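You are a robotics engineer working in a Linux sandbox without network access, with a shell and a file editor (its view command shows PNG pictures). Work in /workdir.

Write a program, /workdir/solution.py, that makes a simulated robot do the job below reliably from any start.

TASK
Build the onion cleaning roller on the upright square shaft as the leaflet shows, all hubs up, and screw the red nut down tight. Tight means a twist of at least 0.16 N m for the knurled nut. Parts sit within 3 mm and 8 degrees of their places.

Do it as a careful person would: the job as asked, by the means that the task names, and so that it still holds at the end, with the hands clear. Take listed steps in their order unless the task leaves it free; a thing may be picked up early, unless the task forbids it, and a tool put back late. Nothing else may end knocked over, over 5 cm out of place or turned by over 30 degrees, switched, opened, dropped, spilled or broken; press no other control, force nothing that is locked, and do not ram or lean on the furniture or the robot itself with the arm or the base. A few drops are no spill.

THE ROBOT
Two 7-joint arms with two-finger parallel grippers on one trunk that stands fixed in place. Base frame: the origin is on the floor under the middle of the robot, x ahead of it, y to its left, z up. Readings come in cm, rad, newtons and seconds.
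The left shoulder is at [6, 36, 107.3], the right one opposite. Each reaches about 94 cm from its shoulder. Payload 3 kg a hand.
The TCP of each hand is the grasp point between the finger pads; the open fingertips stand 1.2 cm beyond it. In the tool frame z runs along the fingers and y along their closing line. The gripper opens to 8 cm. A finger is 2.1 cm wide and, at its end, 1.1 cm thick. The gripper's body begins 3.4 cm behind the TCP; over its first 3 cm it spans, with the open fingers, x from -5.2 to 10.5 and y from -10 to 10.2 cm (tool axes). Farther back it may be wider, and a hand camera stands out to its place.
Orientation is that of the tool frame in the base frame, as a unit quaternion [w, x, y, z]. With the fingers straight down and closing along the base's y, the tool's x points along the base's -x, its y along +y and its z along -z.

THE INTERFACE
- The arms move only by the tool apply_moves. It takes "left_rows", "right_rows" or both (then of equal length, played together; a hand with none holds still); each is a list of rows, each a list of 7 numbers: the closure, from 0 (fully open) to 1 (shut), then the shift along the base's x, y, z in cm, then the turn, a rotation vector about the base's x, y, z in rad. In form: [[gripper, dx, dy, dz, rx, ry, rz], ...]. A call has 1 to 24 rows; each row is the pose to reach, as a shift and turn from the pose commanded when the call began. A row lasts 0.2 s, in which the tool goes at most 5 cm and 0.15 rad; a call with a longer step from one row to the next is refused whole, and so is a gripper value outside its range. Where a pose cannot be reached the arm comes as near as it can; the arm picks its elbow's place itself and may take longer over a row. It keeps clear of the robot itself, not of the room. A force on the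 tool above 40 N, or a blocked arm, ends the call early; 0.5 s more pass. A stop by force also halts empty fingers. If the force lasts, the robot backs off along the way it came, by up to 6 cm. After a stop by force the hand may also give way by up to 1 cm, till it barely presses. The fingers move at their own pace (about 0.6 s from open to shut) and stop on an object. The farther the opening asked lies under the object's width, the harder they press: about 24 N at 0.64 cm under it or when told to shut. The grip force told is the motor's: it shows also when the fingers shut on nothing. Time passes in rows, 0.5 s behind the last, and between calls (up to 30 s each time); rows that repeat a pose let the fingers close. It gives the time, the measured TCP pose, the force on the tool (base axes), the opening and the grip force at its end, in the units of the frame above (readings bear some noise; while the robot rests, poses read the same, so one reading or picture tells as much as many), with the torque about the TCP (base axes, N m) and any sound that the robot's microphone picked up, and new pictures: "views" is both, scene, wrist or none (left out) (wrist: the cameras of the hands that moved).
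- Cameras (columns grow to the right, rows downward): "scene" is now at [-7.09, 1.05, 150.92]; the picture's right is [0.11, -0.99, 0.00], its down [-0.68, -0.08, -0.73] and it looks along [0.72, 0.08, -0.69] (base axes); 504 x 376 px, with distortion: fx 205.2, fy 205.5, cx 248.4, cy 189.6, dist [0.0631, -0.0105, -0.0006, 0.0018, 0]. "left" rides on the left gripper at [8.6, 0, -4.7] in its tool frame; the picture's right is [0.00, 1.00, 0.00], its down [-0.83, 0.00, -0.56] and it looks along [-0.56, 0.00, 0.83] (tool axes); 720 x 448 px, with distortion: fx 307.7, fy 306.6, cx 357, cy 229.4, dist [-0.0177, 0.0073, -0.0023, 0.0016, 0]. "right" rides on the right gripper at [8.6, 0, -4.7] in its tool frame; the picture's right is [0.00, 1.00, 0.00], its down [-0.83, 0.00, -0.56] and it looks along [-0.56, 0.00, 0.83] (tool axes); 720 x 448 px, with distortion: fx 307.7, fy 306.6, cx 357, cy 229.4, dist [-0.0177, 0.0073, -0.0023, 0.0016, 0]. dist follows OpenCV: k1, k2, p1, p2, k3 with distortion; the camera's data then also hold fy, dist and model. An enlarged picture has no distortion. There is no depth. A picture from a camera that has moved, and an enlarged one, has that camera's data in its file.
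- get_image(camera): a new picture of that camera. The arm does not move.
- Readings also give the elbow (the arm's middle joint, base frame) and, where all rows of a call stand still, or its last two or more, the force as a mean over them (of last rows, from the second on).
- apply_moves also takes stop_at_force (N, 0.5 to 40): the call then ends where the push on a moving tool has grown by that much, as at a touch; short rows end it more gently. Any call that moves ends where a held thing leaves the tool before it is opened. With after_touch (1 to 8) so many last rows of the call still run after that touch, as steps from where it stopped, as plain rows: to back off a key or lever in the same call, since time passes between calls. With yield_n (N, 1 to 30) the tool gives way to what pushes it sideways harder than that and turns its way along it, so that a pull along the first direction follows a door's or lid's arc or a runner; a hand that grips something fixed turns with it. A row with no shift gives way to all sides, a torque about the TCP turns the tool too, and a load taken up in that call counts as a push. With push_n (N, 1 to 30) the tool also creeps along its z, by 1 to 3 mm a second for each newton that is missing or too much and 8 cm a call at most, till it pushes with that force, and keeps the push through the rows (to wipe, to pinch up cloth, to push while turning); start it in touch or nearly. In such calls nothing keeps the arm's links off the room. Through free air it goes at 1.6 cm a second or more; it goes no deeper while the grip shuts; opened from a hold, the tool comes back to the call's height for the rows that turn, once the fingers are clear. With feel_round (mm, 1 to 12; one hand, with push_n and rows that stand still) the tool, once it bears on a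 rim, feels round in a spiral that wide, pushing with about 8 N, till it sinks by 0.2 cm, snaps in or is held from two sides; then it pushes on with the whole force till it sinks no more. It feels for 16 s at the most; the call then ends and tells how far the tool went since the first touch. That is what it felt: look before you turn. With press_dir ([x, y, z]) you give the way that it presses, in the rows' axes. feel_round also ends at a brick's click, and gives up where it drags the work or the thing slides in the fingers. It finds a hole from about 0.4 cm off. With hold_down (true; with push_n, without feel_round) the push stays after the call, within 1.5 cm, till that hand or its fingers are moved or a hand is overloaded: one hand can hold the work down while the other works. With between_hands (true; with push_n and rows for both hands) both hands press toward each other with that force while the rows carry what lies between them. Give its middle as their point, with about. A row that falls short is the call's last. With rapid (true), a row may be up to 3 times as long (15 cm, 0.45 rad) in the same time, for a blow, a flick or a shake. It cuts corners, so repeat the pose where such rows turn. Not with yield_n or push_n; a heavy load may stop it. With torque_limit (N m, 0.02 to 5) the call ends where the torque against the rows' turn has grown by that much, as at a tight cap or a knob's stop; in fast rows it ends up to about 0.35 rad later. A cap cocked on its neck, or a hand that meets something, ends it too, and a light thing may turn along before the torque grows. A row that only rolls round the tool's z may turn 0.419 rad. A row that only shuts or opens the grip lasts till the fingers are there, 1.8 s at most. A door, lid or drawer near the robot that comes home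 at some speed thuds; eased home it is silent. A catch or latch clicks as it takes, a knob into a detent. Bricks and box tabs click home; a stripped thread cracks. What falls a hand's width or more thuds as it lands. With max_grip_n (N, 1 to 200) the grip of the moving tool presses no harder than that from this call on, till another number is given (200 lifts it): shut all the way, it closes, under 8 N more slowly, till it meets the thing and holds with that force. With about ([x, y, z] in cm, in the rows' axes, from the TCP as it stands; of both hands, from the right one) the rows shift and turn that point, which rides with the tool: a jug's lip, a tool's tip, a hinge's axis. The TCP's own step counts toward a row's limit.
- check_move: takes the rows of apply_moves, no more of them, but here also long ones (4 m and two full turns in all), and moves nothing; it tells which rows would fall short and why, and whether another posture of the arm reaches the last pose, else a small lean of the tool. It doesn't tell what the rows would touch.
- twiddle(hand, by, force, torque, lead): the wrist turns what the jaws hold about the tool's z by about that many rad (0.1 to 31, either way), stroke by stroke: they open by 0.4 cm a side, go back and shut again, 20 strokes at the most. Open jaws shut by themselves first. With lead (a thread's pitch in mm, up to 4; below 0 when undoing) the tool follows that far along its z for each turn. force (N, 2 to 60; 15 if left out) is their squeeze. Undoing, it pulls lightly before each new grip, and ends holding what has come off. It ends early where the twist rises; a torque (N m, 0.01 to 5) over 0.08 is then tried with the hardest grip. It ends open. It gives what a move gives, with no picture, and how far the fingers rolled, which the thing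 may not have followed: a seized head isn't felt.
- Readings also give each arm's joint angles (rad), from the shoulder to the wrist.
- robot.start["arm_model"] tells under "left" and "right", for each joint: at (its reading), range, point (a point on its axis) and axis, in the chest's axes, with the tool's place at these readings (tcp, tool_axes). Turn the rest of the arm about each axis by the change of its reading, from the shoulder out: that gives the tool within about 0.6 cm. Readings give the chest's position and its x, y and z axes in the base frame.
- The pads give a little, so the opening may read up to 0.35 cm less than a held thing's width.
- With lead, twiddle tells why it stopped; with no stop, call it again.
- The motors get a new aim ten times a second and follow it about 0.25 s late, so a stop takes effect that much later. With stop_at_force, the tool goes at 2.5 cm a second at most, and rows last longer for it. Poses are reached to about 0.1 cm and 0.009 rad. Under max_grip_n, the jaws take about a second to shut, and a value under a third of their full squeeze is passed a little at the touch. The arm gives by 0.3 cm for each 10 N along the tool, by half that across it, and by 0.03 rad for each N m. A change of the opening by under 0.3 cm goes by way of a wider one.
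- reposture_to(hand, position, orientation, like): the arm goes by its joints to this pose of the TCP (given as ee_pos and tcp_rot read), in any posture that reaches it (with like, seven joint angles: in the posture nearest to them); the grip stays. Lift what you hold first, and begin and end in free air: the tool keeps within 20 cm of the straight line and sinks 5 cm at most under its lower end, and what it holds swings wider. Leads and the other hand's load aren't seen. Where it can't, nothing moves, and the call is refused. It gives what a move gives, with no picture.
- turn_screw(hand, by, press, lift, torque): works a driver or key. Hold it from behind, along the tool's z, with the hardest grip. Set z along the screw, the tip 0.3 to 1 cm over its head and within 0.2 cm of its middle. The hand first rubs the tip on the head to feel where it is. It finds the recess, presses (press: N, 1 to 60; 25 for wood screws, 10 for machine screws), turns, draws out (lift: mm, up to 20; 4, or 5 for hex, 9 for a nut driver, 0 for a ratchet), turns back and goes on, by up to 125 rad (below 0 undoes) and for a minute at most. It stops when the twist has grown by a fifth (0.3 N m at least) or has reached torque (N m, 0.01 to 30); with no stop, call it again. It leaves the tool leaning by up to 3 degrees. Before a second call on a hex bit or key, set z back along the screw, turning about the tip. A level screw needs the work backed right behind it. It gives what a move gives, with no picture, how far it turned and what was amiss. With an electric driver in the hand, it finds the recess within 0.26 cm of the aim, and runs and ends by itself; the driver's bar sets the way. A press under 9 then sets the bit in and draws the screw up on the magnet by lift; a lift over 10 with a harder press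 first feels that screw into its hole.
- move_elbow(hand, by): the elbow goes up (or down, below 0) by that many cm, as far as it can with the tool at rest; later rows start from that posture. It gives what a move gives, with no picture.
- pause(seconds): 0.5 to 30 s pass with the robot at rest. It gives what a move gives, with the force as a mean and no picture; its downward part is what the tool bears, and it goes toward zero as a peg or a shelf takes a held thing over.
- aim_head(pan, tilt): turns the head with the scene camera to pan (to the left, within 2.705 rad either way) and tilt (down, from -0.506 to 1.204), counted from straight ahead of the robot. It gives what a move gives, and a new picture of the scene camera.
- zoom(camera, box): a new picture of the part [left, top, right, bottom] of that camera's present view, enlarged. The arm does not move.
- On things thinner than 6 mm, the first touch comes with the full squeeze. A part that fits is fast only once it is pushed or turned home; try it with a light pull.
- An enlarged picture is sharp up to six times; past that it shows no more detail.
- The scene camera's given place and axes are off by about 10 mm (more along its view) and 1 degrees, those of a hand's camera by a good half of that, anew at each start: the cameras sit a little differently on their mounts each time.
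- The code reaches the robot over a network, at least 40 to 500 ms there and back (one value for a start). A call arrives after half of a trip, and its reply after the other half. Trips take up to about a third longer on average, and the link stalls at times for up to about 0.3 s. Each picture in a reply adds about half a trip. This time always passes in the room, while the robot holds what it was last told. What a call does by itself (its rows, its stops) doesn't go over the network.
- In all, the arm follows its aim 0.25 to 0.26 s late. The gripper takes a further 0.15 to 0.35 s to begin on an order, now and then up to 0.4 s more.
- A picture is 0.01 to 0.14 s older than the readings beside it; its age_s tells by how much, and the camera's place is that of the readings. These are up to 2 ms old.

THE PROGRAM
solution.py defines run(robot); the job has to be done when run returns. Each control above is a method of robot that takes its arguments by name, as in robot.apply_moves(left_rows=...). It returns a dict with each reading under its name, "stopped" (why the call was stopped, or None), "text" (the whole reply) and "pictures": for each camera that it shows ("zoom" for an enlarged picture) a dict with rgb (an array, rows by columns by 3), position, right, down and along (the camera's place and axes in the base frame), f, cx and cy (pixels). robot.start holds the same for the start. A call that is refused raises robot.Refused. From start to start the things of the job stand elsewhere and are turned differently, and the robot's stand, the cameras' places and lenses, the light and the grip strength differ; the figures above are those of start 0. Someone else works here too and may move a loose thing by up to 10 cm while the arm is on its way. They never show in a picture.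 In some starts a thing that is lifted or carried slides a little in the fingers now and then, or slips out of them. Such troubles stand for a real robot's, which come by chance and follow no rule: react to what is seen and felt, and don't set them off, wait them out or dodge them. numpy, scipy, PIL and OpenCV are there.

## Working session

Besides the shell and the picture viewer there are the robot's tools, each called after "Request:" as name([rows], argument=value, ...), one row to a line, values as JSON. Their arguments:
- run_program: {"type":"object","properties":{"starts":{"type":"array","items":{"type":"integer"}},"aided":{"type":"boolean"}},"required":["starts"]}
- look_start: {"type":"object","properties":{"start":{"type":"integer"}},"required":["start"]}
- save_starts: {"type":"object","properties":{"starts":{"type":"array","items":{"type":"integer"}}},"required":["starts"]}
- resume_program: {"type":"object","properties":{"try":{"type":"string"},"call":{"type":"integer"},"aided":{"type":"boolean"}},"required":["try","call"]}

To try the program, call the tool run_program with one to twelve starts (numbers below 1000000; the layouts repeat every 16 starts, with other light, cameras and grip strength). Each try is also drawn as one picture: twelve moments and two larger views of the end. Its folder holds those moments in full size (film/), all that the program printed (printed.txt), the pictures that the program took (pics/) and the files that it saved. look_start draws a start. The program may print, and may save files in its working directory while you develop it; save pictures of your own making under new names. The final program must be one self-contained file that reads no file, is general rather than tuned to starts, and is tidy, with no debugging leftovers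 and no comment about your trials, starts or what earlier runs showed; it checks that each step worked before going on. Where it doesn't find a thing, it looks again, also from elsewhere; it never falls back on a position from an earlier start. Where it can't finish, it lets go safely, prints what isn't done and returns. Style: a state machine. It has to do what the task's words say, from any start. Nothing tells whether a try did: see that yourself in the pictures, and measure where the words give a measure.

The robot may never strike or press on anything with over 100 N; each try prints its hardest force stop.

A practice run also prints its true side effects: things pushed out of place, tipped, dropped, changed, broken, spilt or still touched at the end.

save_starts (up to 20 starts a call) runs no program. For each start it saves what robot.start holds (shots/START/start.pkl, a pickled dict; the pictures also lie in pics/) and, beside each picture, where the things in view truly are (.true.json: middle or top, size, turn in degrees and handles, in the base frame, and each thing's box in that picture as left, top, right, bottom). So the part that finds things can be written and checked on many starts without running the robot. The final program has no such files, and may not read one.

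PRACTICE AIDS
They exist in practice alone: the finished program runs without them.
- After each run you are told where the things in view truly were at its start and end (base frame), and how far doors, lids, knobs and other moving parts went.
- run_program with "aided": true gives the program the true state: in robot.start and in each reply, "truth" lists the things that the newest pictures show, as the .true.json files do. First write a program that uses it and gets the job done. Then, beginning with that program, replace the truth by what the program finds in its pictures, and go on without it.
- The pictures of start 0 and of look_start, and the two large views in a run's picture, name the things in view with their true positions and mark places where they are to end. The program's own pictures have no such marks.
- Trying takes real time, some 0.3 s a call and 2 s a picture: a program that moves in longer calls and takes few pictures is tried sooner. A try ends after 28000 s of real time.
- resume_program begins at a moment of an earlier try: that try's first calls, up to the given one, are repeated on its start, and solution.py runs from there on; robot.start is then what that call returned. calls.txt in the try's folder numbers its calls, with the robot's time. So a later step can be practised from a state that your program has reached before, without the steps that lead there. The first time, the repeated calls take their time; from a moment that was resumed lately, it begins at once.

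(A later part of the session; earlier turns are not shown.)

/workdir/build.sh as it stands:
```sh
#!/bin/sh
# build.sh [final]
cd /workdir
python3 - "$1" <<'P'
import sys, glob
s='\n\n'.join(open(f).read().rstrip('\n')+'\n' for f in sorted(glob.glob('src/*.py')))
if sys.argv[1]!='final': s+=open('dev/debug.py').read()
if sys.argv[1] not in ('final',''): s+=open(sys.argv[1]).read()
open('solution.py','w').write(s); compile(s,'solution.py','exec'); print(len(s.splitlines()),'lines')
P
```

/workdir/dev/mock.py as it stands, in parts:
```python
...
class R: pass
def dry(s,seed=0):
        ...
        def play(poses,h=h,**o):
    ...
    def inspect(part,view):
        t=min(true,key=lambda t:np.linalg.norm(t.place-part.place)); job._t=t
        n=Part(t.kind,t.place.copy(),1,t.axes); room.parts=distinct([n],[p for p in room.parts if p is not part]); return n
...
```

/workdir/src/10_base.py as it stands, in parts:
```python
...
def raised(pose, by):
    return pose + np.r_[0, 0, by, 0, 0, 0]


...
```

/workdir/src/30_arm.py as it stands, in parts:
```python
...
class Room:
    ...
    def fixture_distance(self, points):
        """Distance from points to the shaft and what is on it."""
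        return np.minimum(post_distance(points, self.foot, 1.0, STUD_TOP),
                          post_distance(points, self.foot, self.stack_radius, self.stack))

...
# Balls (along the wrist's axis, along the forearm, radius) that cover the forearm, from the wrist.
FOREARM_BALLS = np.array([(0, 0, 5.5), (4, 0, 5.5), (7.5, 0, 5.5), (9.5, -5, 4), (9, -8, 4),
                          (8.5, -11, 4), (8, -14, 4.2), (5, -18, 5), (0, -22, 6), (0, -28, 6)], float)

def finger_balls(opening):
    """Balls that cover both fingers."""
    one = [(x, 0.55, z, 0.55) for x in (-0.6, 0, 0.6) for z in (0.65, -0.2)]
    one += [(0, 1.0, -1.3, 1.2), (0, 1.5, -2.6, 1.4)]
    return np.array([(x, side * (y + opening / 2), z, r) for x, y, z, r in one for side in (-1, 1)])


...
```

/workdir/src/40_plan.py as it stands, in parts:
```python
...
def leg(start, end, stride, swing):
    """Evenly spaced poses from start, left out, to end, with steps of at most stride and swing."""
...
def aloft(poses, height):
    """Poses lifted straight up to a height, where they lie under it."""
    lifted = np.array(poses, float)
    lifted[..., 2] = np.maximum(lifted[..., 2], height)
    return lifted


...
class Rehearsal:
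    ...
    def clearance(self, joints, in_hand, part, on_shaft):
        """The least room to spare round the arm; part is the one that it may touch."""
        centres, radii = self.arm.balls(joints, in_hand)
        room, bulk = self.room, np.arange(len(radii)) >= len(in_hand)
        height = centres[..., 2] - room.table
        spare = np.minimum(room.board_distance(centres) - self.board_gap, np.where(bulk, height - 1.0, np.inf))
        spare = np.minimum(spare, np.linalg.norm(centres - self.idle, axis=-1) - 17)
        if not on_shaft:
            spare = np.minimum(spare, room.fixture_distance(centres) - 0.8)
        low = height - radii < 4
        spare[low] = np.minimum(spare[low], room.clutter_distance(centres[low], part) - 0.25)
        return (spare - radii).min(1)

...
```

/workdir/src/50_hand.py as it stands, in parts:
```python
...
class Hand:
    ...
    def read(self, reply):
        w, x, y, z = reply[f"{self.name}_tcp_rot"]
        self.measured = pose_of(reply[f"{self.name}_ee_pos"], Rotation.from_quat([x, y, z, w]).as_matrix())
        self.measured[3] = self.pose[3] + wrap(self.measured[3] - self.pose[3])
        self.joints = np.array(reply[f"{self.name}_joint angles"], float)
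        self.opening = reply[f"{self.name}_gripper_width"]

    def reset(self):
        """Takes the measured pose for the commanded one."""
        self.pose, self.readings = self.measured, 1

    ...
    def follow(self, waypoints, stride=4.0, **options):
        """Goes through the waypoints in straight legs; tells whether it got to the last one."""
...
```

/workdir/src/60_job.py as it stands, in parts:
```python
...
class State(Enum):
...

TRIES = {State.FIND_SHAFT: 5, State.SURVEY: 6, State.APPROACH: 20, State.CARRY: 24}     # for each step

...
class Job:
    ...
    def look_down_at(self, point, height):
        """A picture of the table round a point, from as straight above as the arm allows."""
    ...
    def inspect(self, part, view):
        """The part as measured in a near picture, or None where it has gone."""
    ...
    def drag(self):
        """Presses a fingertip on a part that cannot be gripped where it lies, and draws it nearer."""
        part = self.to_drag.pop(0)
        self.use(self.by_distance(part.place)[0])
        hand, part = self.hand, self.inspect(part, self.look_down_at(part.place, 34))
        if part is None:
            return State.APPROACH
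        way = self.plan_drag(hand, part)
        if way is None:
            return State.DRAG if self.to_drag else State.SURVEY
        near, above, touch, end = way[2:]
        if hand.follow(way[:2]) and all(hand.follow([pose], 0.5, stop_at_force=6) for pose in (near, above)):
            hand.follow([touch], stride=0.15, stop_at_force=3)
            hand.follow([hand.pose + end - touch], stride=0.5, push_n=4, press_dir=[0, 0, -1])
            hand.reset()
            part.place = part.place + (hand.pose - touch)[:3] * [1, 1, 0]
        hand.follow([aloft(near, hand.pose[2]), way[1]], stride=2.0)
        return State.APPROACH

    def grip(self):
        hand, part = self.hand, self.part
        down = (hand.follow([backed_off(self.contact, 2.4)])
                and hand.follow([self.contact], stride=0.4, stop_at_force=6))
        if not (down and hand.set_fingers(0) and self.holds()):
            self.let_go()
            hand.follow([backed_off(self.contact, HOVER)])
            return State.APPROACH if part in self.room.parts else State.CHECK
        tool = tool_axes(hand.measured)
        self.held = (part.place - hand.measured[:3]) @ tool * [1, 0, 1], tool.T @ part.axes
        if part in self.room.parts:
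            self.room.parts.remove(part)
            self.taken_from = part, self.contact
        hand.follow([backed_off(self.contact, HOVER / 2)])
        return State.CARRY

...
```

View /workdir/runs/016_start14/film.png

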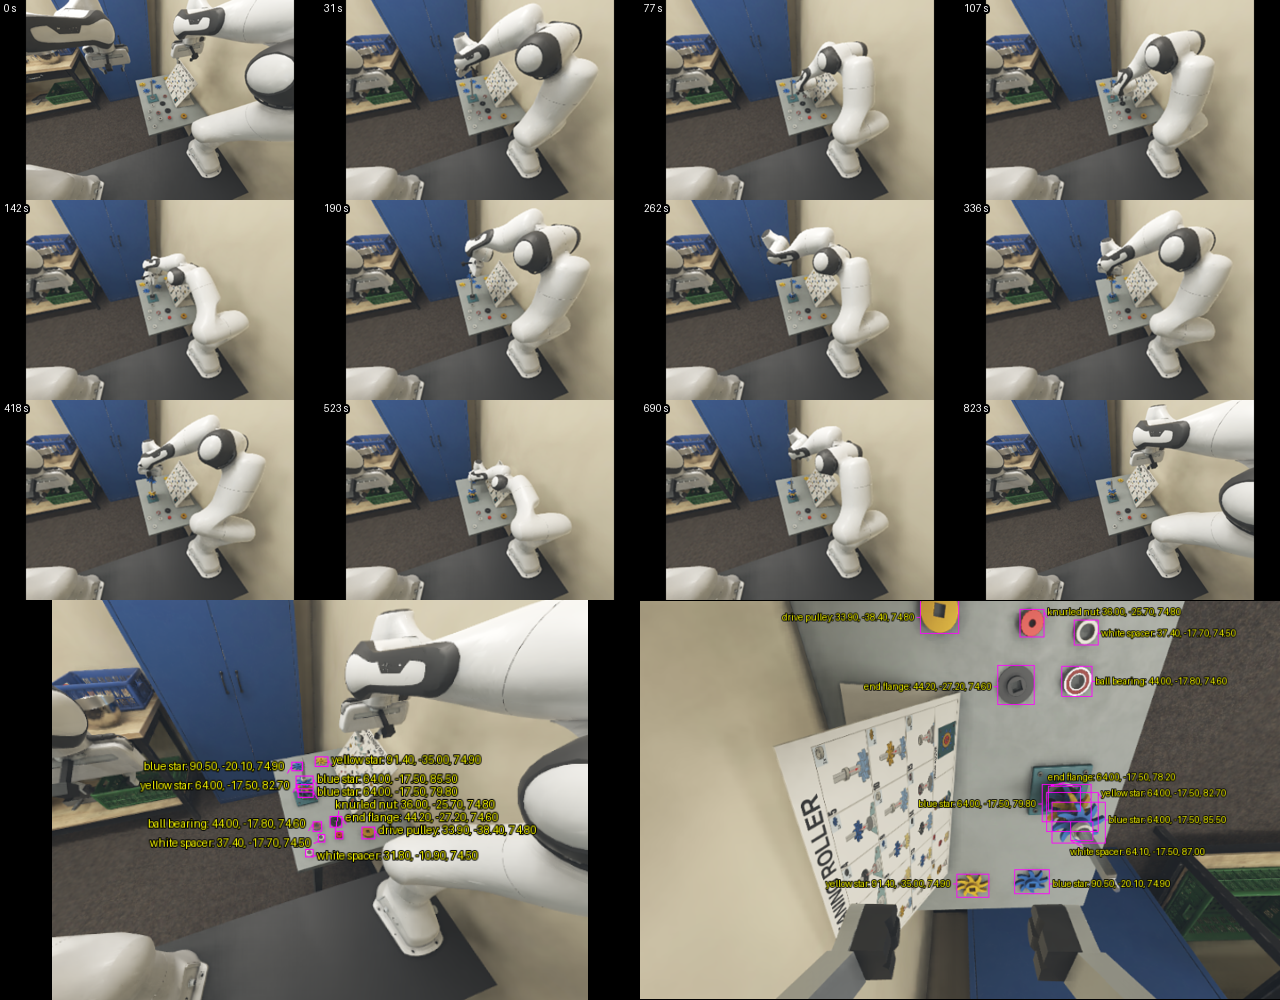

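```bash
cd /workdir && python3 - <<'E'
p='src/30_arm.py'; s=open(p).read()
old=s[s.index("FOREARM_BALLS = "):s.index("def finger_balls")]
new='''FOREARM_BALLS = np.array([(0, 0, 6), (4, 0, 6), (8.5, 0, 6), (9.5, -5, 4.8), (9, -8, 4.8),
                          (8.5, -11, 4.8), (8, -14, 5), (5, -18, 5.6), (0, -22, 6.3), (0, -28, 6.3)], float)


'''
s=s.replace(old,new); open(p,'w').write(s)
p='src/40_plan.py'; s=open(p).read()
s=s.replace("room.fixture_distance(centres) - 0.8)","room.fixture_distance(centres) - 1.2)")
open(p,'w').write(s)
p='src/60_job.py'; s=open(p).read()
old=s[s.index("            hand.follow([touch], stride=0.15, stop_at_force=3)"):s.index("    def grip(self):")]
new='''            hand.follow([raised(touch, 0.3)], stride=0.2, stop_at_force=4)
            rows = [hand.pose] * 8 + leg(hand.pose, hand.pose + end - touch, 0.55, 1)
            hand.play(rows, push_n=4, press_dir=[0, 0, -1])     # presses first, then draws
            hand.reset()
            part.place = part.place + (hand.pose - touch)[:3] * [0.5, 0.5, 0]
        hand.follow([aloft(near, hand.pose[2]), way[1]], stride=2.0)
        self.inspect(part, self.look_down_at(part.place, 34))
        return State.APPROACH

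'''
s=s.replace(old,new)
s=s.replace("State.APPROACH: 20, State.CARRY: 24}","State.APPROACH: 30, State.DRAG: 14, State.CARRY: 24}")
open(p,'w').write(s)
p='dev/mock.py'; s=open(p).read()
s=s.replace("t=min(true,key=lambda t:np.linalg.norm(t.place-part.place)); job._t=t","t=min(true,key=lambda t:np.linalg.norm(t.place-part.place)+9*(t.kind is not part.kind)); job._t=t")
open(p,'w').write(s)
E
./build.sh; cd dev; (OMP_NUM_THREADS=1 timeout 570 python3 mock.py 14 0 1 2 3 4 5 6 > /tmp/m1.txt 2>&1 &  OMP_NUM_THREADS=1 timeout 570 python3 mock.py 8 7 9 10 11 12 13 15 > /tmp/m2.txt 2>&1; wait); cat /tmp/m1.txt /tmp/m2.txt
```

```text
1560 lines
14 0 ok 135 [-3.56  0.  ] 2:[ 78. -14.]0.60 A4 DRAG4[ 90. -11.] by[-6.7  4.3] A4 4:[83. -7.]0.45 A8 DRAG8[ 93. -44.] DRAG8[ 92. -25.] by[-8. -0.] A8 A8 DRAG8[ 93. -44.] by[-1.6  4.7] A8 A8 DRAG8[ 91. -39.] DRAG8[ 84. -25.] by[-7.5 -2.8] A8 A8 DRAG8[ 91. -39.] DRAG8[ 76. -28.] by[-7.9 -1.2] A8 A8 DRAG8[ 91. -39.] DRAG8[ 68. -29.] by[-4.8  1.5] A8 !approach:r(b-0.8 s0.65) U A8 DRAG8[ 91. -39.] by[-0.4  5. ] A8 U 10:[ 64. -28.]0.60 15:[ 36. -26.]0.45 !check:r(b-0.7 s0.53)
0 0 ok 30 [1.68 0.02] U U
1 0 ok 31 [2.05 0.29] U 14:[ 90. -26.]0.45
2 0 ok 31 [2.02 0.12] U U
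3 0 ok 30 [1.98 0.11] 8:[92. 30.]0.45 14:[ 92. -26.]0.45 U
4 0 ok 34 [1.48 0.09] A1 1:[81. -5.]0.60 U A14 DRAG14[ 91. -24.] by[-5.8  5.5] A14
5 0 ok 26 [2.65 0.06] U U
6 0 ok 29 [1.64 0.19] 6:[80. 11.]0.45 U U U
8 0 ok 39 [0.8  0.16] U A8 DRAG8[94. 31.] by[-7.7 -2.1] A8 14:[ 90. -26.]0.45 U
7 0 ok 32 [2.68 0.18] U 8:[92. 33.]0.45
9 0 ok 30 [2.06 0.06] U 2:[81.  7.]0.75 U 8:[92. 34.]0.45 U
10 0 ok 31 [2.4  0.17] U 8:[92. 33.]0.45
11 0 ok 30 [1.36 0.06] 1:[81. -2.]0.45 8:[93. 34.]0.45
12 0 ok 31 [2.03 0.01] U U U
13 0 ok 30 [1.65 0.1 ] U 8:[91. 31.]0.60 U 14:[ 88. -26.]0.60
15 0 ok 45 [2.25 0.11] 1:[80.  8.]0.60 2:[75. 25.]0.45 8:[90. 44.]0.60 U 15:[ 74. -18.]0.60
```

```bash
cd /workdir; ls; wc -l src/*; cat build.sh; cat src/10_base.py
```

```text
build.sh
dev
mont.py
pics
runs
shots
solution.py
src
start0
v
  306 src/10_base.py
  215 src/20_parts.py
  177 src/30_arm.py
  147 src/40_plan.py
  104 src/50_hand.py
  513 src/60_job.py
 1462 total
#!/bin/sh
# build.sh [final]
cd /workdir
python3 - "$1" <<'P'
import sys, glob
s='\n\n'.join(open(f).read().rstrip('\n')+'\n' for f in sorted(glob.glob('src/*.py')))
if sys.argv[1]!='final': s+=open('dev/debug.py').read()
if sys.argv[1] not in ('final',''): s+=open(sys.argv[1]).read()
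open('solution.py','w').write(s); compile(s,'solution.py','exec'); print(len(s.splitlines()),'lines')
P
"""Builds the onion cleaning roller on its shaft and screws the knurled nut down.

The hand cameras are calibrated on the four screws of the shaft's base plate. Each part is
then found, gripped from above, measured in the fingers, threaded on the shaft and let go to
slide home. Lengths are in cm, angles in rad, all in the robot's base frame.
"""
from collections import Counter
from contextlib import suppress
from copy import copy
from dataclasses import dataclass
from enum import Enum, auto
from itertools import islice

import cv2
import numpy as np
from scipy.optimize import least_squares
from scipy.spatial.transform import Rotation


# ----------------------------------------------------------------------------- the kit

@dataclass(frozen=True)
class Kind:
    """A kind of part; heights count from its underside."""
    name: str
    colour: str
    radius: float
    height: float
    grip_radius: float
    shoulder: float     # the fingertips stay above this height
    waist: float        # the height of the outline that is seen from above
    face: float         # the radius at which its top face shows its colour
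    square: bool        # whether its bore is square


BEARING = Kind("ball bearing", "red", 2.1, 1.2, 2.1, 0.0, 1.2, 1.5, False)
FLANGE = Kind("end flange", "dark", 2.9, 1.3, 1.5, 0.33, 0.3, 1.3, True)
BLUE = Kind("blue star", "blue", 4.1, 1.8, 1.6, 0.8, 0.9, 1.3, True)
YELLOW = Kind("yellow star", "yellow", 4.1, 1.8, 1.6, 0.8, 0.9, 1.3, True)
SPACER = Kind("white spacer", "pale", 1.5, 1.1, 1.5, 0.0, 1.0, 1.3, False)
PULLEY = Kind("drive pulley", "yellow", 2.6, 1.6, 2.6, 0.0, 1.1, 1.9, True)
NUT = Kind("knurled nut", "red", 1.6, 1.6, 1.6, 0.3, 1.1, 1.0, False)
KINDS = (BEARING, FLANGE, BLUE, YELLOW, SPACER, PULLEY, NUT)
STEPS = (BEARING, FLANGE, BLUE, SPACER, YELLOW, SPACER, BLUE, SPACER, YELLOW, SPACER, BLUE,
         FLANGE, BEARING, SPACER, PULLEY, NUT)

# The base plate and its shaft; heights count from the table.
PLATE_HALF, PLATE_TOP = 5.4, 1.0
SCREW_HALF, SCREW_TOP = 4.2, 1.25
SEAT, SQUARE_TOP, STUD_TOP = 2.4, 22.9, 24.9
THREAD_PITCH_MM, TWIST = 1.25, 0.26
CORNERS = np.array([[1, 1, 0], [-1, 1, 0], [-1, -1, 0], [1, -1, 0]], float)

# The leaflet's board, and its drawings as (across, up the board, +1 yellow or -1 blue).
BOARD_WIDTH, BOARD_LENGTH, BOARD_LEAN = 42.0, 30.4, np.radians(30)
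DRAWINGS = ((-16.2, 4.5, 1), (14.0, 4.0, 1), (12.1, 4.0, -1), (15.9, 4.0, -1), (-16.3, 8.5, 1),
            (-8.1, 10.7, -1), (-8.1, 8.4, 1), (-0.2, 8.4, -1), (-16.2, 17.4, 1), (-16.2, 14.9, -1),
            (-8.2, 15.3, 1), (-0.1, 17.4, -1), (-0.1, 15.0, 1), (7.9, 15.3, -1), (15.9, 17.4, 1),
            (15.9, 14.9, -1), (7.9, 24.0, -1), (15.9, 21.7, -1))

# The gripper, in its tool frame.
FINGERTIP, FINGER_HALF, PALM, OPENING = 1.2, 1.05, 3.4, 8.0
CAMERA_PLACE = np.array([8.58, 0.0, -4.66])
CAMERA_AXES = np.array([[0, 1, 0], [-0.8267, 0, -0.5626], [-0.5626, 0, 0.8267]]).T
DOWN = np.diag([-1.0, 1.0, -1.0])
UP = np.array([0.0, 0.0, 1.0])
HANDS = ("left", "right")
REST_POSTURE = [0.0, -0.55, 0.0, 2.4, 0.0, 1.3, 0.0]


# ----------------------------------------------------------------------------- geometry

def turn(vector):
    """Rotation matrices of rotation vectors."""
    vector = np.asarray(vector, float)
    flat = Rotation.from_rotvec(vector.reshape(-1, 3)).as_matrix()
    return flat.reshape(vector.shape[:-1] + (3, 3))


def turn_z(angle):
    return turn(np.multiply.outer(angle, UP))


def rotation_vector(matrix):
    flat = Rotation.from_matrix(matrix.reshape(-1, 3, 3)).as_rotvec()
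    return flat.reshape(matrix.shape[:-2] + (3,))


def wrap(angle, period=2 * np.pi):
    return (angle + period / 2) % period - period / 2


def tool_axes(pose):
    """Tool axes of poses (x, y, z, yaw, roll, lean); a positive lean raises the camera."""
    angles = np.asarray(pose, float)[..., 3:]
    flat = Rotation.from_euler("ZXY", angles.reshape(-1, 3)).as_matrix() @ DOWN
    return flat.reshape(angles.shape[:-1] + (3, 3))


def pose_of(position, axes):
    return np.r_[position, Rotation.from_matrix(axes @ DOWN).as_euler("ZXY")]


def raised(pose, by):
    return pose + np.r_[0, 0, by, 0, 0, 0]


def apart(poses, others):
    """How far poses lie apart, with a turn counted as the arc that it sweeps at 8 cm."""
    return np.linalg.norm((poses - others) * [1, 1, 1, 8, 8, 8], axis=-1)


def level_grid(centre, half, step):
    """Points of a level square, rows along x and columns along y."""
    ticks = np.arange(-round(half / step), round(half / step) + 1) * step
    x, y = np.meshgrid(ticks, ticks, indexing="ij")
    return np.asarray(centre, float) + np.stack([x, y, 0 * x], -1)


def ramp(value, low, high):
    return np.clip((value - low) / (high - low), 0, 1).astype(np.float32)


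def ring_mean(image, inner, outer, step):
    """The mean of a map over a ring round each of its points."""
    reach = int(outer / step) + 1
    radius = np.hypot(*np.mgrid[-reach:reach + 1, -reach:reach + 1]) * step
    kernel = ramp(radius, inner - step / 2, inner + step / 2) * ramp(radius, outer + step / 2,
                                                                     outer - step / 2)
    return cv2.filter2D(image, -1, kernel / kernel.sum(), borderType=cv2.BORDER_CONSTANT)


def peak(score):
    return np.unravel_index(np.argmax(score), score.shape)


# ----------------------------------------------------------------------------- pictures

class View:
    """A picture with its camera; mount is the camera's shift and turn from its given place."""

    def __init__(self, picture, mount=np.zeros(6)):
        self.picture = picture
        self.log = np.log(np.asarray(picture["rgb"], np.float32) + 10)
        axes = np.array([picture["right"], picture["down"], picture["along"]], float).T
        self.given_axes = Rotation.from_matrix(axes).as_matrix()
        self.given_place = np.array(picture["position"], float)
        self.focal = np.array([picture["f"], picture.get("fy", picture["f"])], float)
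        self.middle = np.array([picture["cx"], picture["cy"]], float)
        self.size = np.array(self.log.shape[1::-1])
        self.remount(mount)

    def remount(self, mount):
        self.place = self.given_place + self.given_axes @ mount[:3]
        self.axes = self.given_axes @ turn(mount[3:])

    def tool(self):
        """The TCP and the tool's axes of the hand that took the picture."""
        axes = Rotation.from_matrix(self.given_axes @ CAMERA_AXES.T).as_matrix()
        return self.given_place - axes @ CAMERA_PLACE, axes

    def fingers(self, opening):
        """The pixels that the hand's own fingers cover."""
        tcp, axes = self.tool()
        mask = np.zeros(self.log.shape[:2], np.uint8)
        profile = ((-0.05, 1.3), (1.3, 1.3), (3.0, -3.0), (0.1, -3.0))
        for side in (-1, 1):
            corners = np.array([(x, side * (opening / 2 + y), z) for x in (-1.1, 1.1) for y, z in profile])
            pixels = self.project(tcp + corners @ axes.T).astype(np.int32)
            cv2.fillConvexPoly(mask, cv2.convexHull(pixels), 1)
        return mask > 0

    def project(self, points):
        local = (points - self.place) @ self.axes
        flat = np.clip(local[..., :2] / np.maximum(local[..., 2:], 1e-3), -1.7, 1.7)
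        if self.picture.get("dist") is not None:
            k1, k2, p1, p2, k3 = self.picture["dist"]
            x, y = flat[..., 0], flat[..., 1]
            r = x * x + y * y
            gain = 1 + r * (k1 + r * (k2 + r * k3))
            flat = np.stack([x * gain + 2 * p1 * x * y + p2 * (r + 2 * x * x),
                             y * gain + p1 * (r + 2 * y * y) + 2 * p2 * x * y], -1)
        return flat * self.focal + self.middle

    def shows(self, points):
        pixel = self.project(points)
        return np.all((pixel >= 1) & (pixel <= self.size - 2), -1)

    def sample(self, points, image=None):
        """The picture's log colours, or a map of the same size, at a 2-D array of points."""
        pixel = self.project(points).astype(np.float32)
        return cv2.remap(self.log if image is None else image, pixel, None, cv2.INTER_LINEAR)

    def tint(self, window):
        """Log colours against the median of their surroundings."""
        rgb = np.ascontiguousarray(self.picture["rgb"], np.uint8)
        return self.log - np.log(cv2.medianBlur(rgb, window | 1).astype(np.float32) + 10)


def tealness(tint):
    red, green, blue = np.moveaxis(tint, -1, 0)
    return ramp(green - red, 0.12, 0.24) * ramp(np.abs(blue - green - 0.05), 0.3, 0.18)


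def yellowness(tint):
    return (tint[..., 0] + tint[..., 1]) / 2 - tint[..., 2]


def find_plate(views):
    """The rough middle of the teal base plate's top, or None."""
    step, best, found = 0.5, 0.6, None
    maps = [tealness(view.tint(view.size[0] // 5)) for view in views]
    for height in np.arange(56.0, 96.0, 2.0):
        grid = level_grid([55, 0, height], 75, step)
        score = 0
        for view, teal in zip(views, maps):
            flat = view.sample(grid, teal)
            score = score + np.maximum(ring_mean(flat, 3.2, 5.2, step) - ring_mean(flat, 8, 10, step)
                                       - ring_mean(flat, 0, 2.3, step) / 2 - 0.3, 0)
        if score.max() > best:
            best, found = score.max(), grid[peak(score)]
    return found


def find_screws(view, middle):
    """Pixels of three or four of the base plate's screws, each with its direction from the middle."""
    step = 0.035
    grid = level_grid(middle, 9.5, step)
    flat, shown = view.sample(grid), view.shows(grid)
    radius = np.linalg.norm(grid - middle, axis=-1)
    zones = shown & (radius > 8), shown & (np.abs(radius - 4.1) < 0.9)
    if min(zone.sum() for zone in zones) < 2000:
        return []
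    green, grey = cv2.GaussianBlur(flat[..., 1] - flat[..., 0], (0, 0), 2), flat.mean(-1)
    table, plate = (np.median(green[zone]) for zone in zones)
    teal = ramp((green - table) / max(plate - table, 0.05), 0.25, 0.45) * shown
    socket = ring_mean(grey, 0.3, 0.46, step) - ring_mean(grey, 0, 0.22, step)
    socket *= cv2.dilate(np.uint8(ring_mean(teal, 0.65, 0.95, step) > 0.75), np.ones((9, 9)))
    spots = []
    while socket.max() > 0.15 and len(spots) < 4:
        offset = np.linalg.norm(grid - grid[peak(socket)], axis=-1)
        weight = np.maximum(socket - 0.7 * socket.max(), 0) * (offset < 0.4)
        spots.append(np.einsum("ij,ijk->k", weight, grid) / weight.sum())
        socket *= offset > 6
    if len(spots) < 3:
        return []
    ends = max(((one, other) for one in spots for other in spots), key=lambda pair: np.linalg.norm(pair[0] - pair[1]))
    arms = spots - np.mean(ends, 0)
    if np.abs(np.linalg.norm(arms, axis=1) / (SCREW_HALF * np.sqrt(2)) - 1).max() > 0.18:
        return []
    return [(np.arctan2(arm[1], arm[0]), view.project(spot)) for arm, spot in zip(arms, spots)]


def calibrate(sightings, middle):
    """Fits a camera's mount to its (view, screws) of the plate.

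    Returns the mount, the middle of the screws, the plate's yaw and the misfit in pixels.
    """
    yaw = wrap(sightings[0][1][0][0] - np.pi / 4, np.pi / 2)

    def misfit(guess):
        errors = []
        for view, screws in sightings:
            view.remount(guess[:6])
            index = [round((angle - yaw - np.pi / 4) / (np.pi / 2)) % 4 for angle, _ in screws]
            points = guess[6:9] + (CORNERS[index] * SCREW_HALF) @ turn_z(guess[9]).T
            error = view.project(points) - [pixel for _, pixel in screws]
            errors.extend((error - 0.8 * error.mean(0)).ravel())    # the arm's own error is common
        return np.r_[errors, guess[:3] * 0.15, guess[3:6] * 5]

    first = least_squares(misfit, np.r_[np.zeros(6), middle, yaw])
    fit = least_squares(misfit, first.x, loss="cauchy", f_scale=0.4)
    return fit.x[:6], fit.x[6:9], fit.x[9], np.median(np.abs(fit.fun[:-6]))


def board_points(board, across, up):
    """Points on the leaflet's board; board is the middle of its foot and the yaw it leans to."""
    back = np.array([np.cos(board[3]), np.sin(board[3]), 0])
    slope = back * np.sin(BOARD_LEAN) + UP * np.cos(BOARD_LEAN)
    return board[:3] + np.multiply.outer(across, np.cross(back, UP)) + np.multiply.outer(up, slope)


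def find_board(views, foot, near=None):
    """Where the leaflet stands, by the blue and yellow of its drawings; near is an earlier guess."""
    maps = [np.clip(cv2.GaussianBlur(yellowness(view.tint(41)), (0, 0), 1.5), -0.2, 0.2) / 0.2
            for view in views]
    if near is None:
        step, grid, yaws = 0.5, level_grid(foot, 70, 0.5), np.radians(np.arange(0, 360, 1.5))
    else:
        step, grid = 0.25, level_grid(np.r_[near[:2], foot[2]], 30, 0.25)
        yaws = near[3] + np.radians(np.arange(-6, 6.1, 0.75))
    layers = {}
    for _, up, _ in DRAWINGS:
        points = grid + UP * up * np.cos(BOARD_LEAN)
        layers[up] = (sum(view.sample(points, tint) for view, tint in zip(views, maps))
                      / np.maximum(sum(view.shows(points) for view in views), 2)).astype(np.float32)
    best, found = 0.2 * len(DRAWINGS), near
    for yaw in yaws:
        score = 0
        for across, up, sign in DRAWINGS:
            shift = board_points(np.r_[0, 0, 0, yaw], across, up) / step
            warp = np.array([[1, 0, -shift[1]], [0, 1, -shift[0]]])
            score = score + sign * cv2.warpAffine(layers[up], warp, grid.shape[:2])
        if score.max() > best:
            best, found = score.max(), np.r_[grid[peak(score)], yaw]
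    return found
```

```bash
cd /workdir; cat src/30_arm.py src/40_plan.py src/50_hand.py
```

```text
# ----------------------------------------------------------------------------- the room and the arms

def box_distance(points, half):
    """Distance from points, given in a box's own frame, to the box."""
    beyond = np.abs(points) - half
    return np.linalg.norm(np.maximum(beyond, 0), axis=-1) + np.minimum(beyond.max(-1), 0)


def post_distance(points, foot, radius, height):
    """Distance from points to an upright cylinder."""
    local = points - foot
    return box_distance(np.stack([np.hypot(local[..., 0], local[..., 1]), local[..., 2]], -1),
                        np.array([radius, height]))


class Room:
    """What is known of the table: the shaft with its stack, the leaflet and the loose parts."""

    def __init__(self, foot, board):
        self.foot = foot
        self.yaw = 0.0
        self.board = board
        self.stack = SEAT
        self.stack_radius = 2.9
        self.parts = []

    @property
    def table(self):
        return self.foot[2]

    @property
    def back(self):
        """The level direction from the table's front to its back."""
        return np.array([np.cos(self.board[3]), np.sin(self.board[3]), 0])

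    @property
    def middle(self):
        return self.foot + 8 * self.back

    def inward(self, point, by):
        """A point moved toward the table's middle."""
        offset = self.middle - point
        return point + offset * by / max(np.linalg.norm(offset), by)

    def on_shaft(self, height):
        return self.foot + UP * height

    def board_frame(self):
        origin = board_points(self.board, 0.0, 0.0)
        across, up = (board_points(self.board, *unit) - origin for unit in np.eye(2))
        return origin + up * BOARD_LENGTH / 2, np.c_[across, up, np.cross(across, up)]

    def fixture_distance(self, points):
        """Distance from points to the shaft and what is on it."""
        return np.minimum(post_distance(points, self.foot, 1.0, STUD_TOP),
                          post_distance(points, self.foot, self.stack_radius, self.stack))

    def board_distance(self, points):
        """Distance from points to the leaflet, and to the wall taken to stand close behind it."""
        middle, axes = self.board_frame()
        half = np.array([BOARD_WIDTH / 2, BOARD_LENGTH / 2, 0.3])
        behind = (points - self.board[:3]) @ self.back
        return np.minimum(box_distance((points - middle) @ axes + [0, 0, 0.3], half), 20 - behind)

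    def clutter_distance(self, points, but=None):
        """Distance from points to the base plate and the loose parts."""
        distance = box_distance((points - self.foot) @ turn_z(self.yaw),
                                np.array([PLATE_HALF, PLATE_HALF, SCREW_TOP]))
        for part in self.parts:
            if part is not but:
                distance = np.minimum(distance, post_distance(points, part.place, part.kind.radius,
                                                              part.kind.height))
        return distance

    def is_free(self, places, part):
        """Whether the part could lie at all these places with room round it."""
        places = places + UP * 0.5
        distance = np.minimum(self.clutter_distance(places, part), self.board_distance(places))
        return distance.min() > part.kind.radius + 0.5

    def hidden(self, eye, points):
        """Which points near the table lie on the base plate, or behind the leaflet or the stack."""
        covered = np.abs((points - self.foot) @ turn_z(self.yaw))[..., :2].max(-1) < 2.5
        middle, axes = self.board_frame()
        start, end = (eye - middle) @ axes, (points - middle) @ axes
        share = start[2] / np.where(start[2] == end[..., 2], 1e-9, start[2] - end[..., 2])
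        crossing = start[:2] + share[..., None] * (end[..., :2] - start[:2])
        covered |= ((share > 0) & (share < 1.03)
                    & np.all(np.abs(crossing) < [BOARD_WIDTH / 2, BOARD_LENGTH / 2 + 0.5], -1))
        for height in np.arange(SEAT, min(STUD_TOP + 0.5, eye[2] - self.table - 1), 0.7):
            share = (self.table + height - eye[2]) / (points[..., 2:] - eye[2])
            crossing = eye + share * (points - eye) - self.foot
            radius = self.stack_radius + 0.3 if height < self.stack else 1.0
            covered |= np.hypot(crossing[..., 0], crossing[..., 1]) < radius
        return covered


# Balls (x, y, z, radius) that cover the hand, in the tool frame.
HAND_BALLS = np.array(
    [(0, y, z, 2.2) for y in np.linspace(-8.3, 8.3, 9) for z in (-5.2, -7.8, -10.4)]
    + [(-4, y, z, 1.9) for y in (-1, 1) for z in (-4.8, -7)]
    + [(9, 0, -5.6, 2.3), (6, 0, -7.2, 1.2), (4, 0, -8.2, 1.2), (0, 0, -13, 5), (0, 6, -12.5, 3.2),
       (0, -6, -12.5, 3.2), (0, 0, -19.7, 6), (0, 0, -23.7, 6)], float)
# Balls (along the wrist's axis, along the forearm, radius) that cover the forearm, from the wrist.
FOREARM_BALLS = np.array([(0, 0, 6), (4, 0, 6), (8.5, 0, 6), (9.5, -5, 4.8), (9, -8, 4.8),
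                          (8.5, -11, 4.8), (8, -14, 5), (5, -18, 5.6), (0, -22, 6.3), (0, -28, 6.3)], float)


def finger_balls(opening):
    """Balls that cover both fingers."""
    one = [(x, 0.55, z, 0.55) for x in (-0.6, 0, 0.6) for z in (0.65, -0.2)]
    one += [(0, 1.0, -1.3, 1.2), (0, 1.5, -2.6, 1.4)]
    return np.array([(x, side * (y + opening / 2), z, r) for x, y, z, r in one for side in (-1, 1)])


def part_balls(kind, place, axes):
    """Balls that cover a part with this pose."""
    angles = np.arange(8) * np.pi / 4
    ring = np.c_[np.cos(angles), np.sin(angles), 0 * angles] * (kind.radius - 0.9)
    return np.c_[place + (ring + UP * kind.height / 2) @ axes.T, np.full(8, 1.0)]


class Arm:
    """One arm's kinematics, for many postures at a time."""

    def __init__(self, start, hand):
        model = start["arm_model"][hand]
        chest, origin = np.array(start["chest axes"]).T, np.array(start["chest position"])
        self.inward = 1.0 if hand == "right" else -1.0
        self.zero, self.limits = np.array(model["at"]), np.array(model["range"])
        self.points = np.array(model["point"]) @ chest.T + origin
        self.axes = np.array(model["axis"]) @ chest.T
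        self.axes /= np.linalg.norm(self.axes, axis=1, keepdims=True)
        self.tcp = chest @ model["tcp"] + origin
        self.tool = Rotation.from_matrix(chest @ np.array(model["tool_axes"]).T).as_matrix()
        self.shoulder = self.points[1]

    def forward(self, joints):
        """The TCP, the tool's axes, and each joint's point and axis."""
        turns = turn(self.axes * (joints - self.zero)[..., None])
        rotation, shift = np.tile(np.eye(3), (len(joints), 1, 1)), np.zeros((len(joints), 3))
        points, axes = [], []
        for index, (point, axis) in enumerate(zip(self.points, self.axes)):
            points.append(rotation @ point + shift)
            axes.append(rotation @ axis)
            rotation = rotation @ turns[:, index]
            shift = points[-1] - rotation @ point
        return rotation @ self.tcp + shift, rotation @ self.tool, np.stack(points, 1), np.stack(axes, 1)

    def toward(self, joints, poses):
        """The least joint motion toward poses, as the arm itself moves."""
        tcp, tool, points, axes = self.forward(joints)
        jacobian = np.concatenate([np.cross(axes, tcp[:, None] - points) / 100, axes], -1)
        error = np.c_[(poses[:, :3] - tcp) / 100,
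                      rotation_vector(tool_axes(poses) @ np.swapaxes(tool, 1, 2))]
        normal = np.swapaxes(jacobian, 1, 2) @ jacobian + 1e-5 * np.eye(6)
        change = (jacobian @ np.linalg.solve(normal, error[..., None]))[..., 0]
        return joints + change / np.maximum(np.abs(change).max(1, keepdims=True) / 0.4, 1)

    def balls(self, joints, in_hand):
        """Centres and radii of the balls that cover the arm; in_hand come first."""
        tcp, tool, points, axes = self.forward(joints)
        hand = np.r_[in_hand, HAND_BALLS]
        forearm = points[:, 4] - points[:, 3]
        along = axes[:, 4] * np.sign(np.sum(axes[:, 4] * forearm, -1, keepdims=True))
        centres = [tcp[:, None] + hand[:, :3] @ np.swapaxes(tool, 1, 2),
                   points[:, 4, None] + FOREARM_BALLS[:, :1] * self.inward * axes[:, 5, None]
                   + FOREARM_BALLS[:, 1:2] * along[:, None],
                   points[:, 3, None] + np.array([[-6], [0], [6]]) * axes[:, 3, None]]
        return np.concatenate(centres, 1), np.r_[hand[:, 3], FOREARM_BALLS[:, 2], 6.5, 6.5, 6.5]

    def slack(self, joints, poses):
        """How far the postures are from the joints' ends and from a stretched arm, in rad."""
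        tcp = self.forward(joints)[0]
        ends = np.minimum(joints - self.limits[:, 0], self.limits[:, 1] - joints).min(1)
        reached = np.linalg.norm(tcp - poses[:, :3], axis=1) < 0.8
        return np.where(reached, np.minimum(ends - 0.12, joints[:, 3] - 0.62), -1.0)
# ----------------------------------------------------------------------------- planning

TRAVEL = STUD_TOP + 5.5     # the TCP's height over the table when it crosses the shaft
HOVER = 7.0                 # how far the hand stands off a part while it looks at it
FINGER_GAP = 0.7            # between each open finger and the part
LEANS = (0.0, 0.15, 0.3, 0.45, 0.6, 0.75)


def leg(start, end, stride, swing):
    """Evenly spaced poses from start, left out, to end, with steps of at most stride and swing."""
    change = end - start
    yaw, roll, lean = np.moveaxis(np.abs(change[..., 3:]), -1, 0)
    steps = max(np.linalg.norm(change[..., :3], axis=-1).max() / stride,
                np.hypot(yaw + lean, roll).max() / swing, 1)
    return [start + change * share for share in np.linspace(0, 1, int(np.ceil(steps)) + 1)[1:]]


def backed_off(poses, by):
    """Poses drawn back along the tool's own axis."""
    shift = tool_axes(poses)[..., 2] * by
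    return poses - np.concatenate([shift, 0 * shift], -1)


def aloft(poses, height):
    """Poses lifted straight up to a height, where they lie under it."""
    lifted = np.array(poses, float)
    lifted[..., 2] = np.maximum(lifted[..., 2], height)
    return lifted


def grip_poses(kind, place, yaws, leans):
    """Poses that hold a part by the fingertips, with their lowest corners just over its shoulder."""
    poses = np.c_[np.zeros((len(yaws), 3)), yaws, 0 * yaws, leans]
    across = -0.9 * leans
    height = kind.shoulder + 0.2 + (FINGER_HALF - np.abs(across)) * np.abs(np.sin(leans))
    tip = np.c_[across, 0 * across, FINGERTIP + 0 * across]
    poses[:, :3] = place + np.outer(height, UP) - np.einsum("nij,nj->ni", tool_axes(poses), tip)
    return poses


def drag_point(part, direction):
    """Where a fingertip draws a part along: on a star's foremost arm, else in the bore."""
    if part.kind not in (BLUE, YELLOW):
        return part.place + UP * (part.kind.height - 0.4)
    arms = turn_z(np.arange(8) * np.pi / 4) @ [2.85, -2.0, part.kind.shoulder - 0.2] @ part.axes.T
    return part.place + arms[np.argmax(arms @ direction)]


def touch_poses(point, yaws, leans, sides):
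    """Poses that set the edge of one open finger on a point."""
    poses = np.c_[np.zeros((len(yaws), 3)), yaws, 0 * yaws, leans]
    tip = np.c_[0.15 - FINGER_HALF + 0 * sides, sides * (OPENING / 2 + 0.55), FINGERTIP + 0 * sides]
    poses[:, :3] = point - np.einsum("nij,nj->ni", tool_axes(poses), tip)
    return poses


def viewpoints(points, yaws, tilts, aims, heights):
    """Poses whose camera, at heights over the points, sees them along aims in its own frame."""
    tools = turn(tilts) @ turn_z(yaws) @ DOWN
    rays = np.einsum("nij,nj->ni", tools @ CAMERA_AXES, aims)
    places = points + rays * (heights / np.minimum(rays[:, 2], -0.1))[:, None] - tools @ CAMERA_PLACE
    poses = np.c_[places, Rotation.from_matrix(tools @ DOWN).as_euler("ZXY")]
    poses[:, 3] = yaws + wrap(poses[:, 3] - yaws)
    return poses


def information(poses, points):
    """What seeing the points from each pose tells of the camera's mount and of their own place."""
    tools = tool_axes(poses)
    axes = tools @ CAMERA_AXES
    local = (points - (poses[:, :3] + tools @ CAMERA_PLACE)[:, None]) @ axes
    square = np.sum(local ** 2, -1)[..., None, None]
    across = (np.eye(3) - local[..., None] * local[..., None, :] / square) / np.sqrt(square)
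    slopes = np.concatenate([across, np.cross(across, local[..., None, :]) / 10,
                             across @ np.swapaxes(axes, 1, 2)[:, None]], -1)
    return np.einsum("npij,npik->njk", slopes, slopes) / 3e-4 ** 2


def combinations(*choices):
    return tuple(grid.ravel() for grid in np.meshgrid(*choices))


class Rehearsal:
    """Plays many ways of one arm in thought, and drops those that are tight or out of reach."""

    def __init__(self, hand, room, idle, costs, board_gap):
        self.arm, self.room, self.idle, self.board_gap = hand.arm, room, idle, board_gap
        self.costs = np.array(costs, float)
        self.alive = np.arange(len(self.costs))
        self.joints = np.tile(hand.joints, (len(self.costs), 1))
        self.ways = [np.tile(hand.pose, (len(self.costs), 1))]
        self.least = np.full(len(self.costs), 1.5)
        self.floors = None

    def clearance(self, joints, in_hand, part, on_shaft):
        """The least room to spare round the arm; part is the one that it may touch."""
        centres, radii = self.arm.balls(joints, in_hand)
        room, bulk = self.room, np.arange(len(radii)) >= len(in_hand)
        height = centres[..., 2] - room.table
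        spare = np.minimum(room.board_distance(centres) - self.board_gap, np.where(bulk, height - 1.0, np.inf))
        spare = np.minimum(spare, np.linalg.norm(centres - self.idle, axis=-1) - 17)
        if not on_shaft:
            spare = np.minimum(spare, room.fixture_distance(centres) - 1.2)
        low = height - radii < 4
        spare[low] = np.minimum(spare[low], room.clutter_distance(centres[low], part) - 0.25)
        return (spare - radii).min(1)

    def margins(self, joints, poses, *what):
        return np.c_[self.clearance(joints, *what), 6 * self.arm.slack(joints, poses)]

    def go(self, poses, in_hand, part=None, on_shaft=False):
        """Adds a straight leg to each way; no way may get tighter than the arm stands now."""
        start, end = self.ways[-1], np.broadcast_to(poses, self.ways[-1].shape)
        self.ways.append(end)
        if not len(self.alive) or np.abs(end - start).max() < 1e-6:
            return self
        what = in_hand, part, on_shaft
        if self.floors is None:
            self.floors = np.minimum(self.margins(self.joints[:1], start[:1], *what) - 0.1, 0)
        for step in leg(start, end, 3.5, 0.25):
            before, target = self.joints[self.alive], step[self.alive]
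            joints = self.arm.toward(self.arm.toward(before, target), target)
            margins = self.margins(joints, target, *what)
            self.joints[self.alive] = joints
            self.costs[self.alive] += 0.15 * np.linalg.norm(joints - before, axis=1)
            self.least[self.alive] = np.minimum(self.least[self.alive], margins.min(1))
            self.alive = self.alive[np.all(margins > self.floors, 1)]
            if not len(self.alive):
                break
        return self

    def travel(self, poses, in_hand, part=None):
        """Adds a way to poses: straight where they are near, else over the shaft's height."""
        start, height = self.ways[-1], self.room.table + TRAVEL
        near = (apart(poses, start) < 5)[:, None]
        self.go(np.where(near, start, aloft(start, height)), in_hand, part)
        self.go(np.where(near, start, aloft(poses, height)), in_hand, part)
        return self.go(poses, in_hand, part)

    def ranked(self):
        """The ways that are left, the cheapest first, each as its waypoints and its last posture."""
        for index in self.alive[np.argsort((self.costs - self.least)[self.alive])]:
            yield [poses[index] for poses in self.ways[1:]], self.joints[index]

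    def best(self):
        """The waypoints of the cheapest way, or None."""
        return next((way for way, _ in self.ranked()), None)
# ----------------------------------------------------------------------------- one hand

class Hand:
    """Moves one hand and takes its pictures."""

    def __init__(self, robot, name):
        self.robot, self.name = robot, name
        self.arm = Arm(robot.start, name)
        self.mount = np.zeros(6)
        self.shaft = None       # the shaft's foot and yaw as this hand's camera measured them
        self.closure = 0.0
        self.pose = np.zeros(6)     # as commanded
        self.read(robot.start)
        self.reset()

    def read(self, reply):
        w, x, y, z = reply[f"{self.name}_tcp_rot"]
        self.measured = pose_of(reply[f"{self.name}_ee_pos"], Rotation.from_quat([x, y, z, w]).as_matrix())
        self.measured[3] = self.pose[3] + wrap(self.measured[3] - self.pose[3])
        self.joints = np.array(reply[f"{self.name}_joint angles"], float)
        self.opening = reply[f"{self.name}_gripper_width"]

    def reset(self):
        """Takes the measured pose for the commanded one."""
        self.pose, self.readings = self.measured, 1

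    def imagined(self, pose, joints):
        """This hand as it would stand at a pose, in a posture near the given one."""
        hand = copy(self)
        for _ in range(3):
            joints = self.arm.toward(joints[None], pose[None])[0]
        hand.pose, hand.joints = pose, joints
        return hand

    def yaws(self, step):
        """Yaws that span the range of the wrist's last joint."""
        sense = np.sign(self.arm.forward(self.joints[None])[3][0, 6, 2])
        middle = round(sense * (self.arm.limits[6].mean() - self.joints[6]) / step)
        return self.pose[3] + step * (middle + np.arange(-round(3.6 / step), round(3.6 / step) + 1))

    def play(self, poses, **options):
        """Plays poses as rows; tells whether the last one was reached."""
        poses, start = np.array(poses), self.pose
        turns = rotation_vector(tool_axes(poses) @ tool_axes(start).T)
        rows = np.c_[np.full(len(poses), self.closure), poses[:, :3] - start[:3], turns]
        reply = self.robot.apply_moves(**{f"{self.name}_rows": rows.tolist()}, **options)
        self.pose = poses[-1]
        self.read(reply)
        reached = not reply["stopped"] and apart(self.measured, self.pose) < 0.8
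        if reached:     # the mean of the arm's small errors corrects what is taken to be commanded
            self.readings = min(self.readings + 1, 8)
            self.pose = self.pose + (self.measured - self.pose) / self.readings
        else:
            self.reset()
        if "row's line" in (reply["stopped"] or ""):
            line = poses[-1] - start
            self.pose = start + line * ((self.measured - start)[:3] @ line[:3]) / (line[:3] @ line[:3])
        return reached

    def follow(self, waypoints, stride=4.0, **options):
        """Goes through the waypoints in straight legs; tells whether it got to the last one."""
        left = [pose for pose, before in zip(waypoints, [self.pose, *waypoints])
                if apart(pose, before) > 0.05]
        while left:
            poses = []
            while left and len(poses) < 20:
                steps = leg(poses[-1] if poses else self.pose, left[0], stride, 0.135)
                if len(poses) + len(steps) <= 20:
                    steps.append(left.pop(0))
                poses = (poses + steps)[:20]
            poses += poses[-1:] * (0 if left or options else 2)     # lets the arm come to rest
            if not self.play(poses, **options):
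                return False
        return True

    def unwind(self):
        """Brings the elbow back over the arm, with the tool staying where it is."""
        x, y, z, w = Rotation.from_matrix(tool_axes(self.pose)).as_quat()
        with suppress(self.robot.Refused):
            self.read(self.robot.reposture_to(hand=self.name, position=self.pose[:3].tolist(),
                                              orientation=[w, x, y, z], like=REST_POSTURE))
            self.reset()

    def aim_fingers(self, opening):
        """Sets the opening for the moves that follow."""
        self.closure = float(np.clip(1 - opening / OPENING, 0, 1))

    def set_fingers(self, opening):
        self.aim_fingers(opening)
        return self.play([self.pose])

    def look(self):
        return View(self.robot.get_image(camera=self.name)["pictures"][self.name], self.mount)

    def look_close(self, point, span):
        """An enlarged picture that shows span cm, top to bottom, round a point."""
        lens = self.robot.start["pictures"][self.name]
        size = np.array(np.shape(lens["rgb"])[1::-1])
        local = ((point - self.measured[:3]) @ tool_axes(self.measured) - CAMERA_PLACE) @ CAMERA_AXES
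        local = (local - self.mount[:3]) @ turn(self.mount[3:])
        half = np.clip(span / 2 * lens["f"] / local[2], 38, size[1] / 2 - 2) * np.array([1.6, 1])
        middle = np.clip(local[:2] / local[2] * lens["f"] + [lens["cx"], lens["cy"]], half, size - half)
        box = np.r_[middle - half, middle + half].tolist()
        return View(self.robot.zoom(camera=self.name, box=box)["pictures"]["zoom"], self.mount)
```

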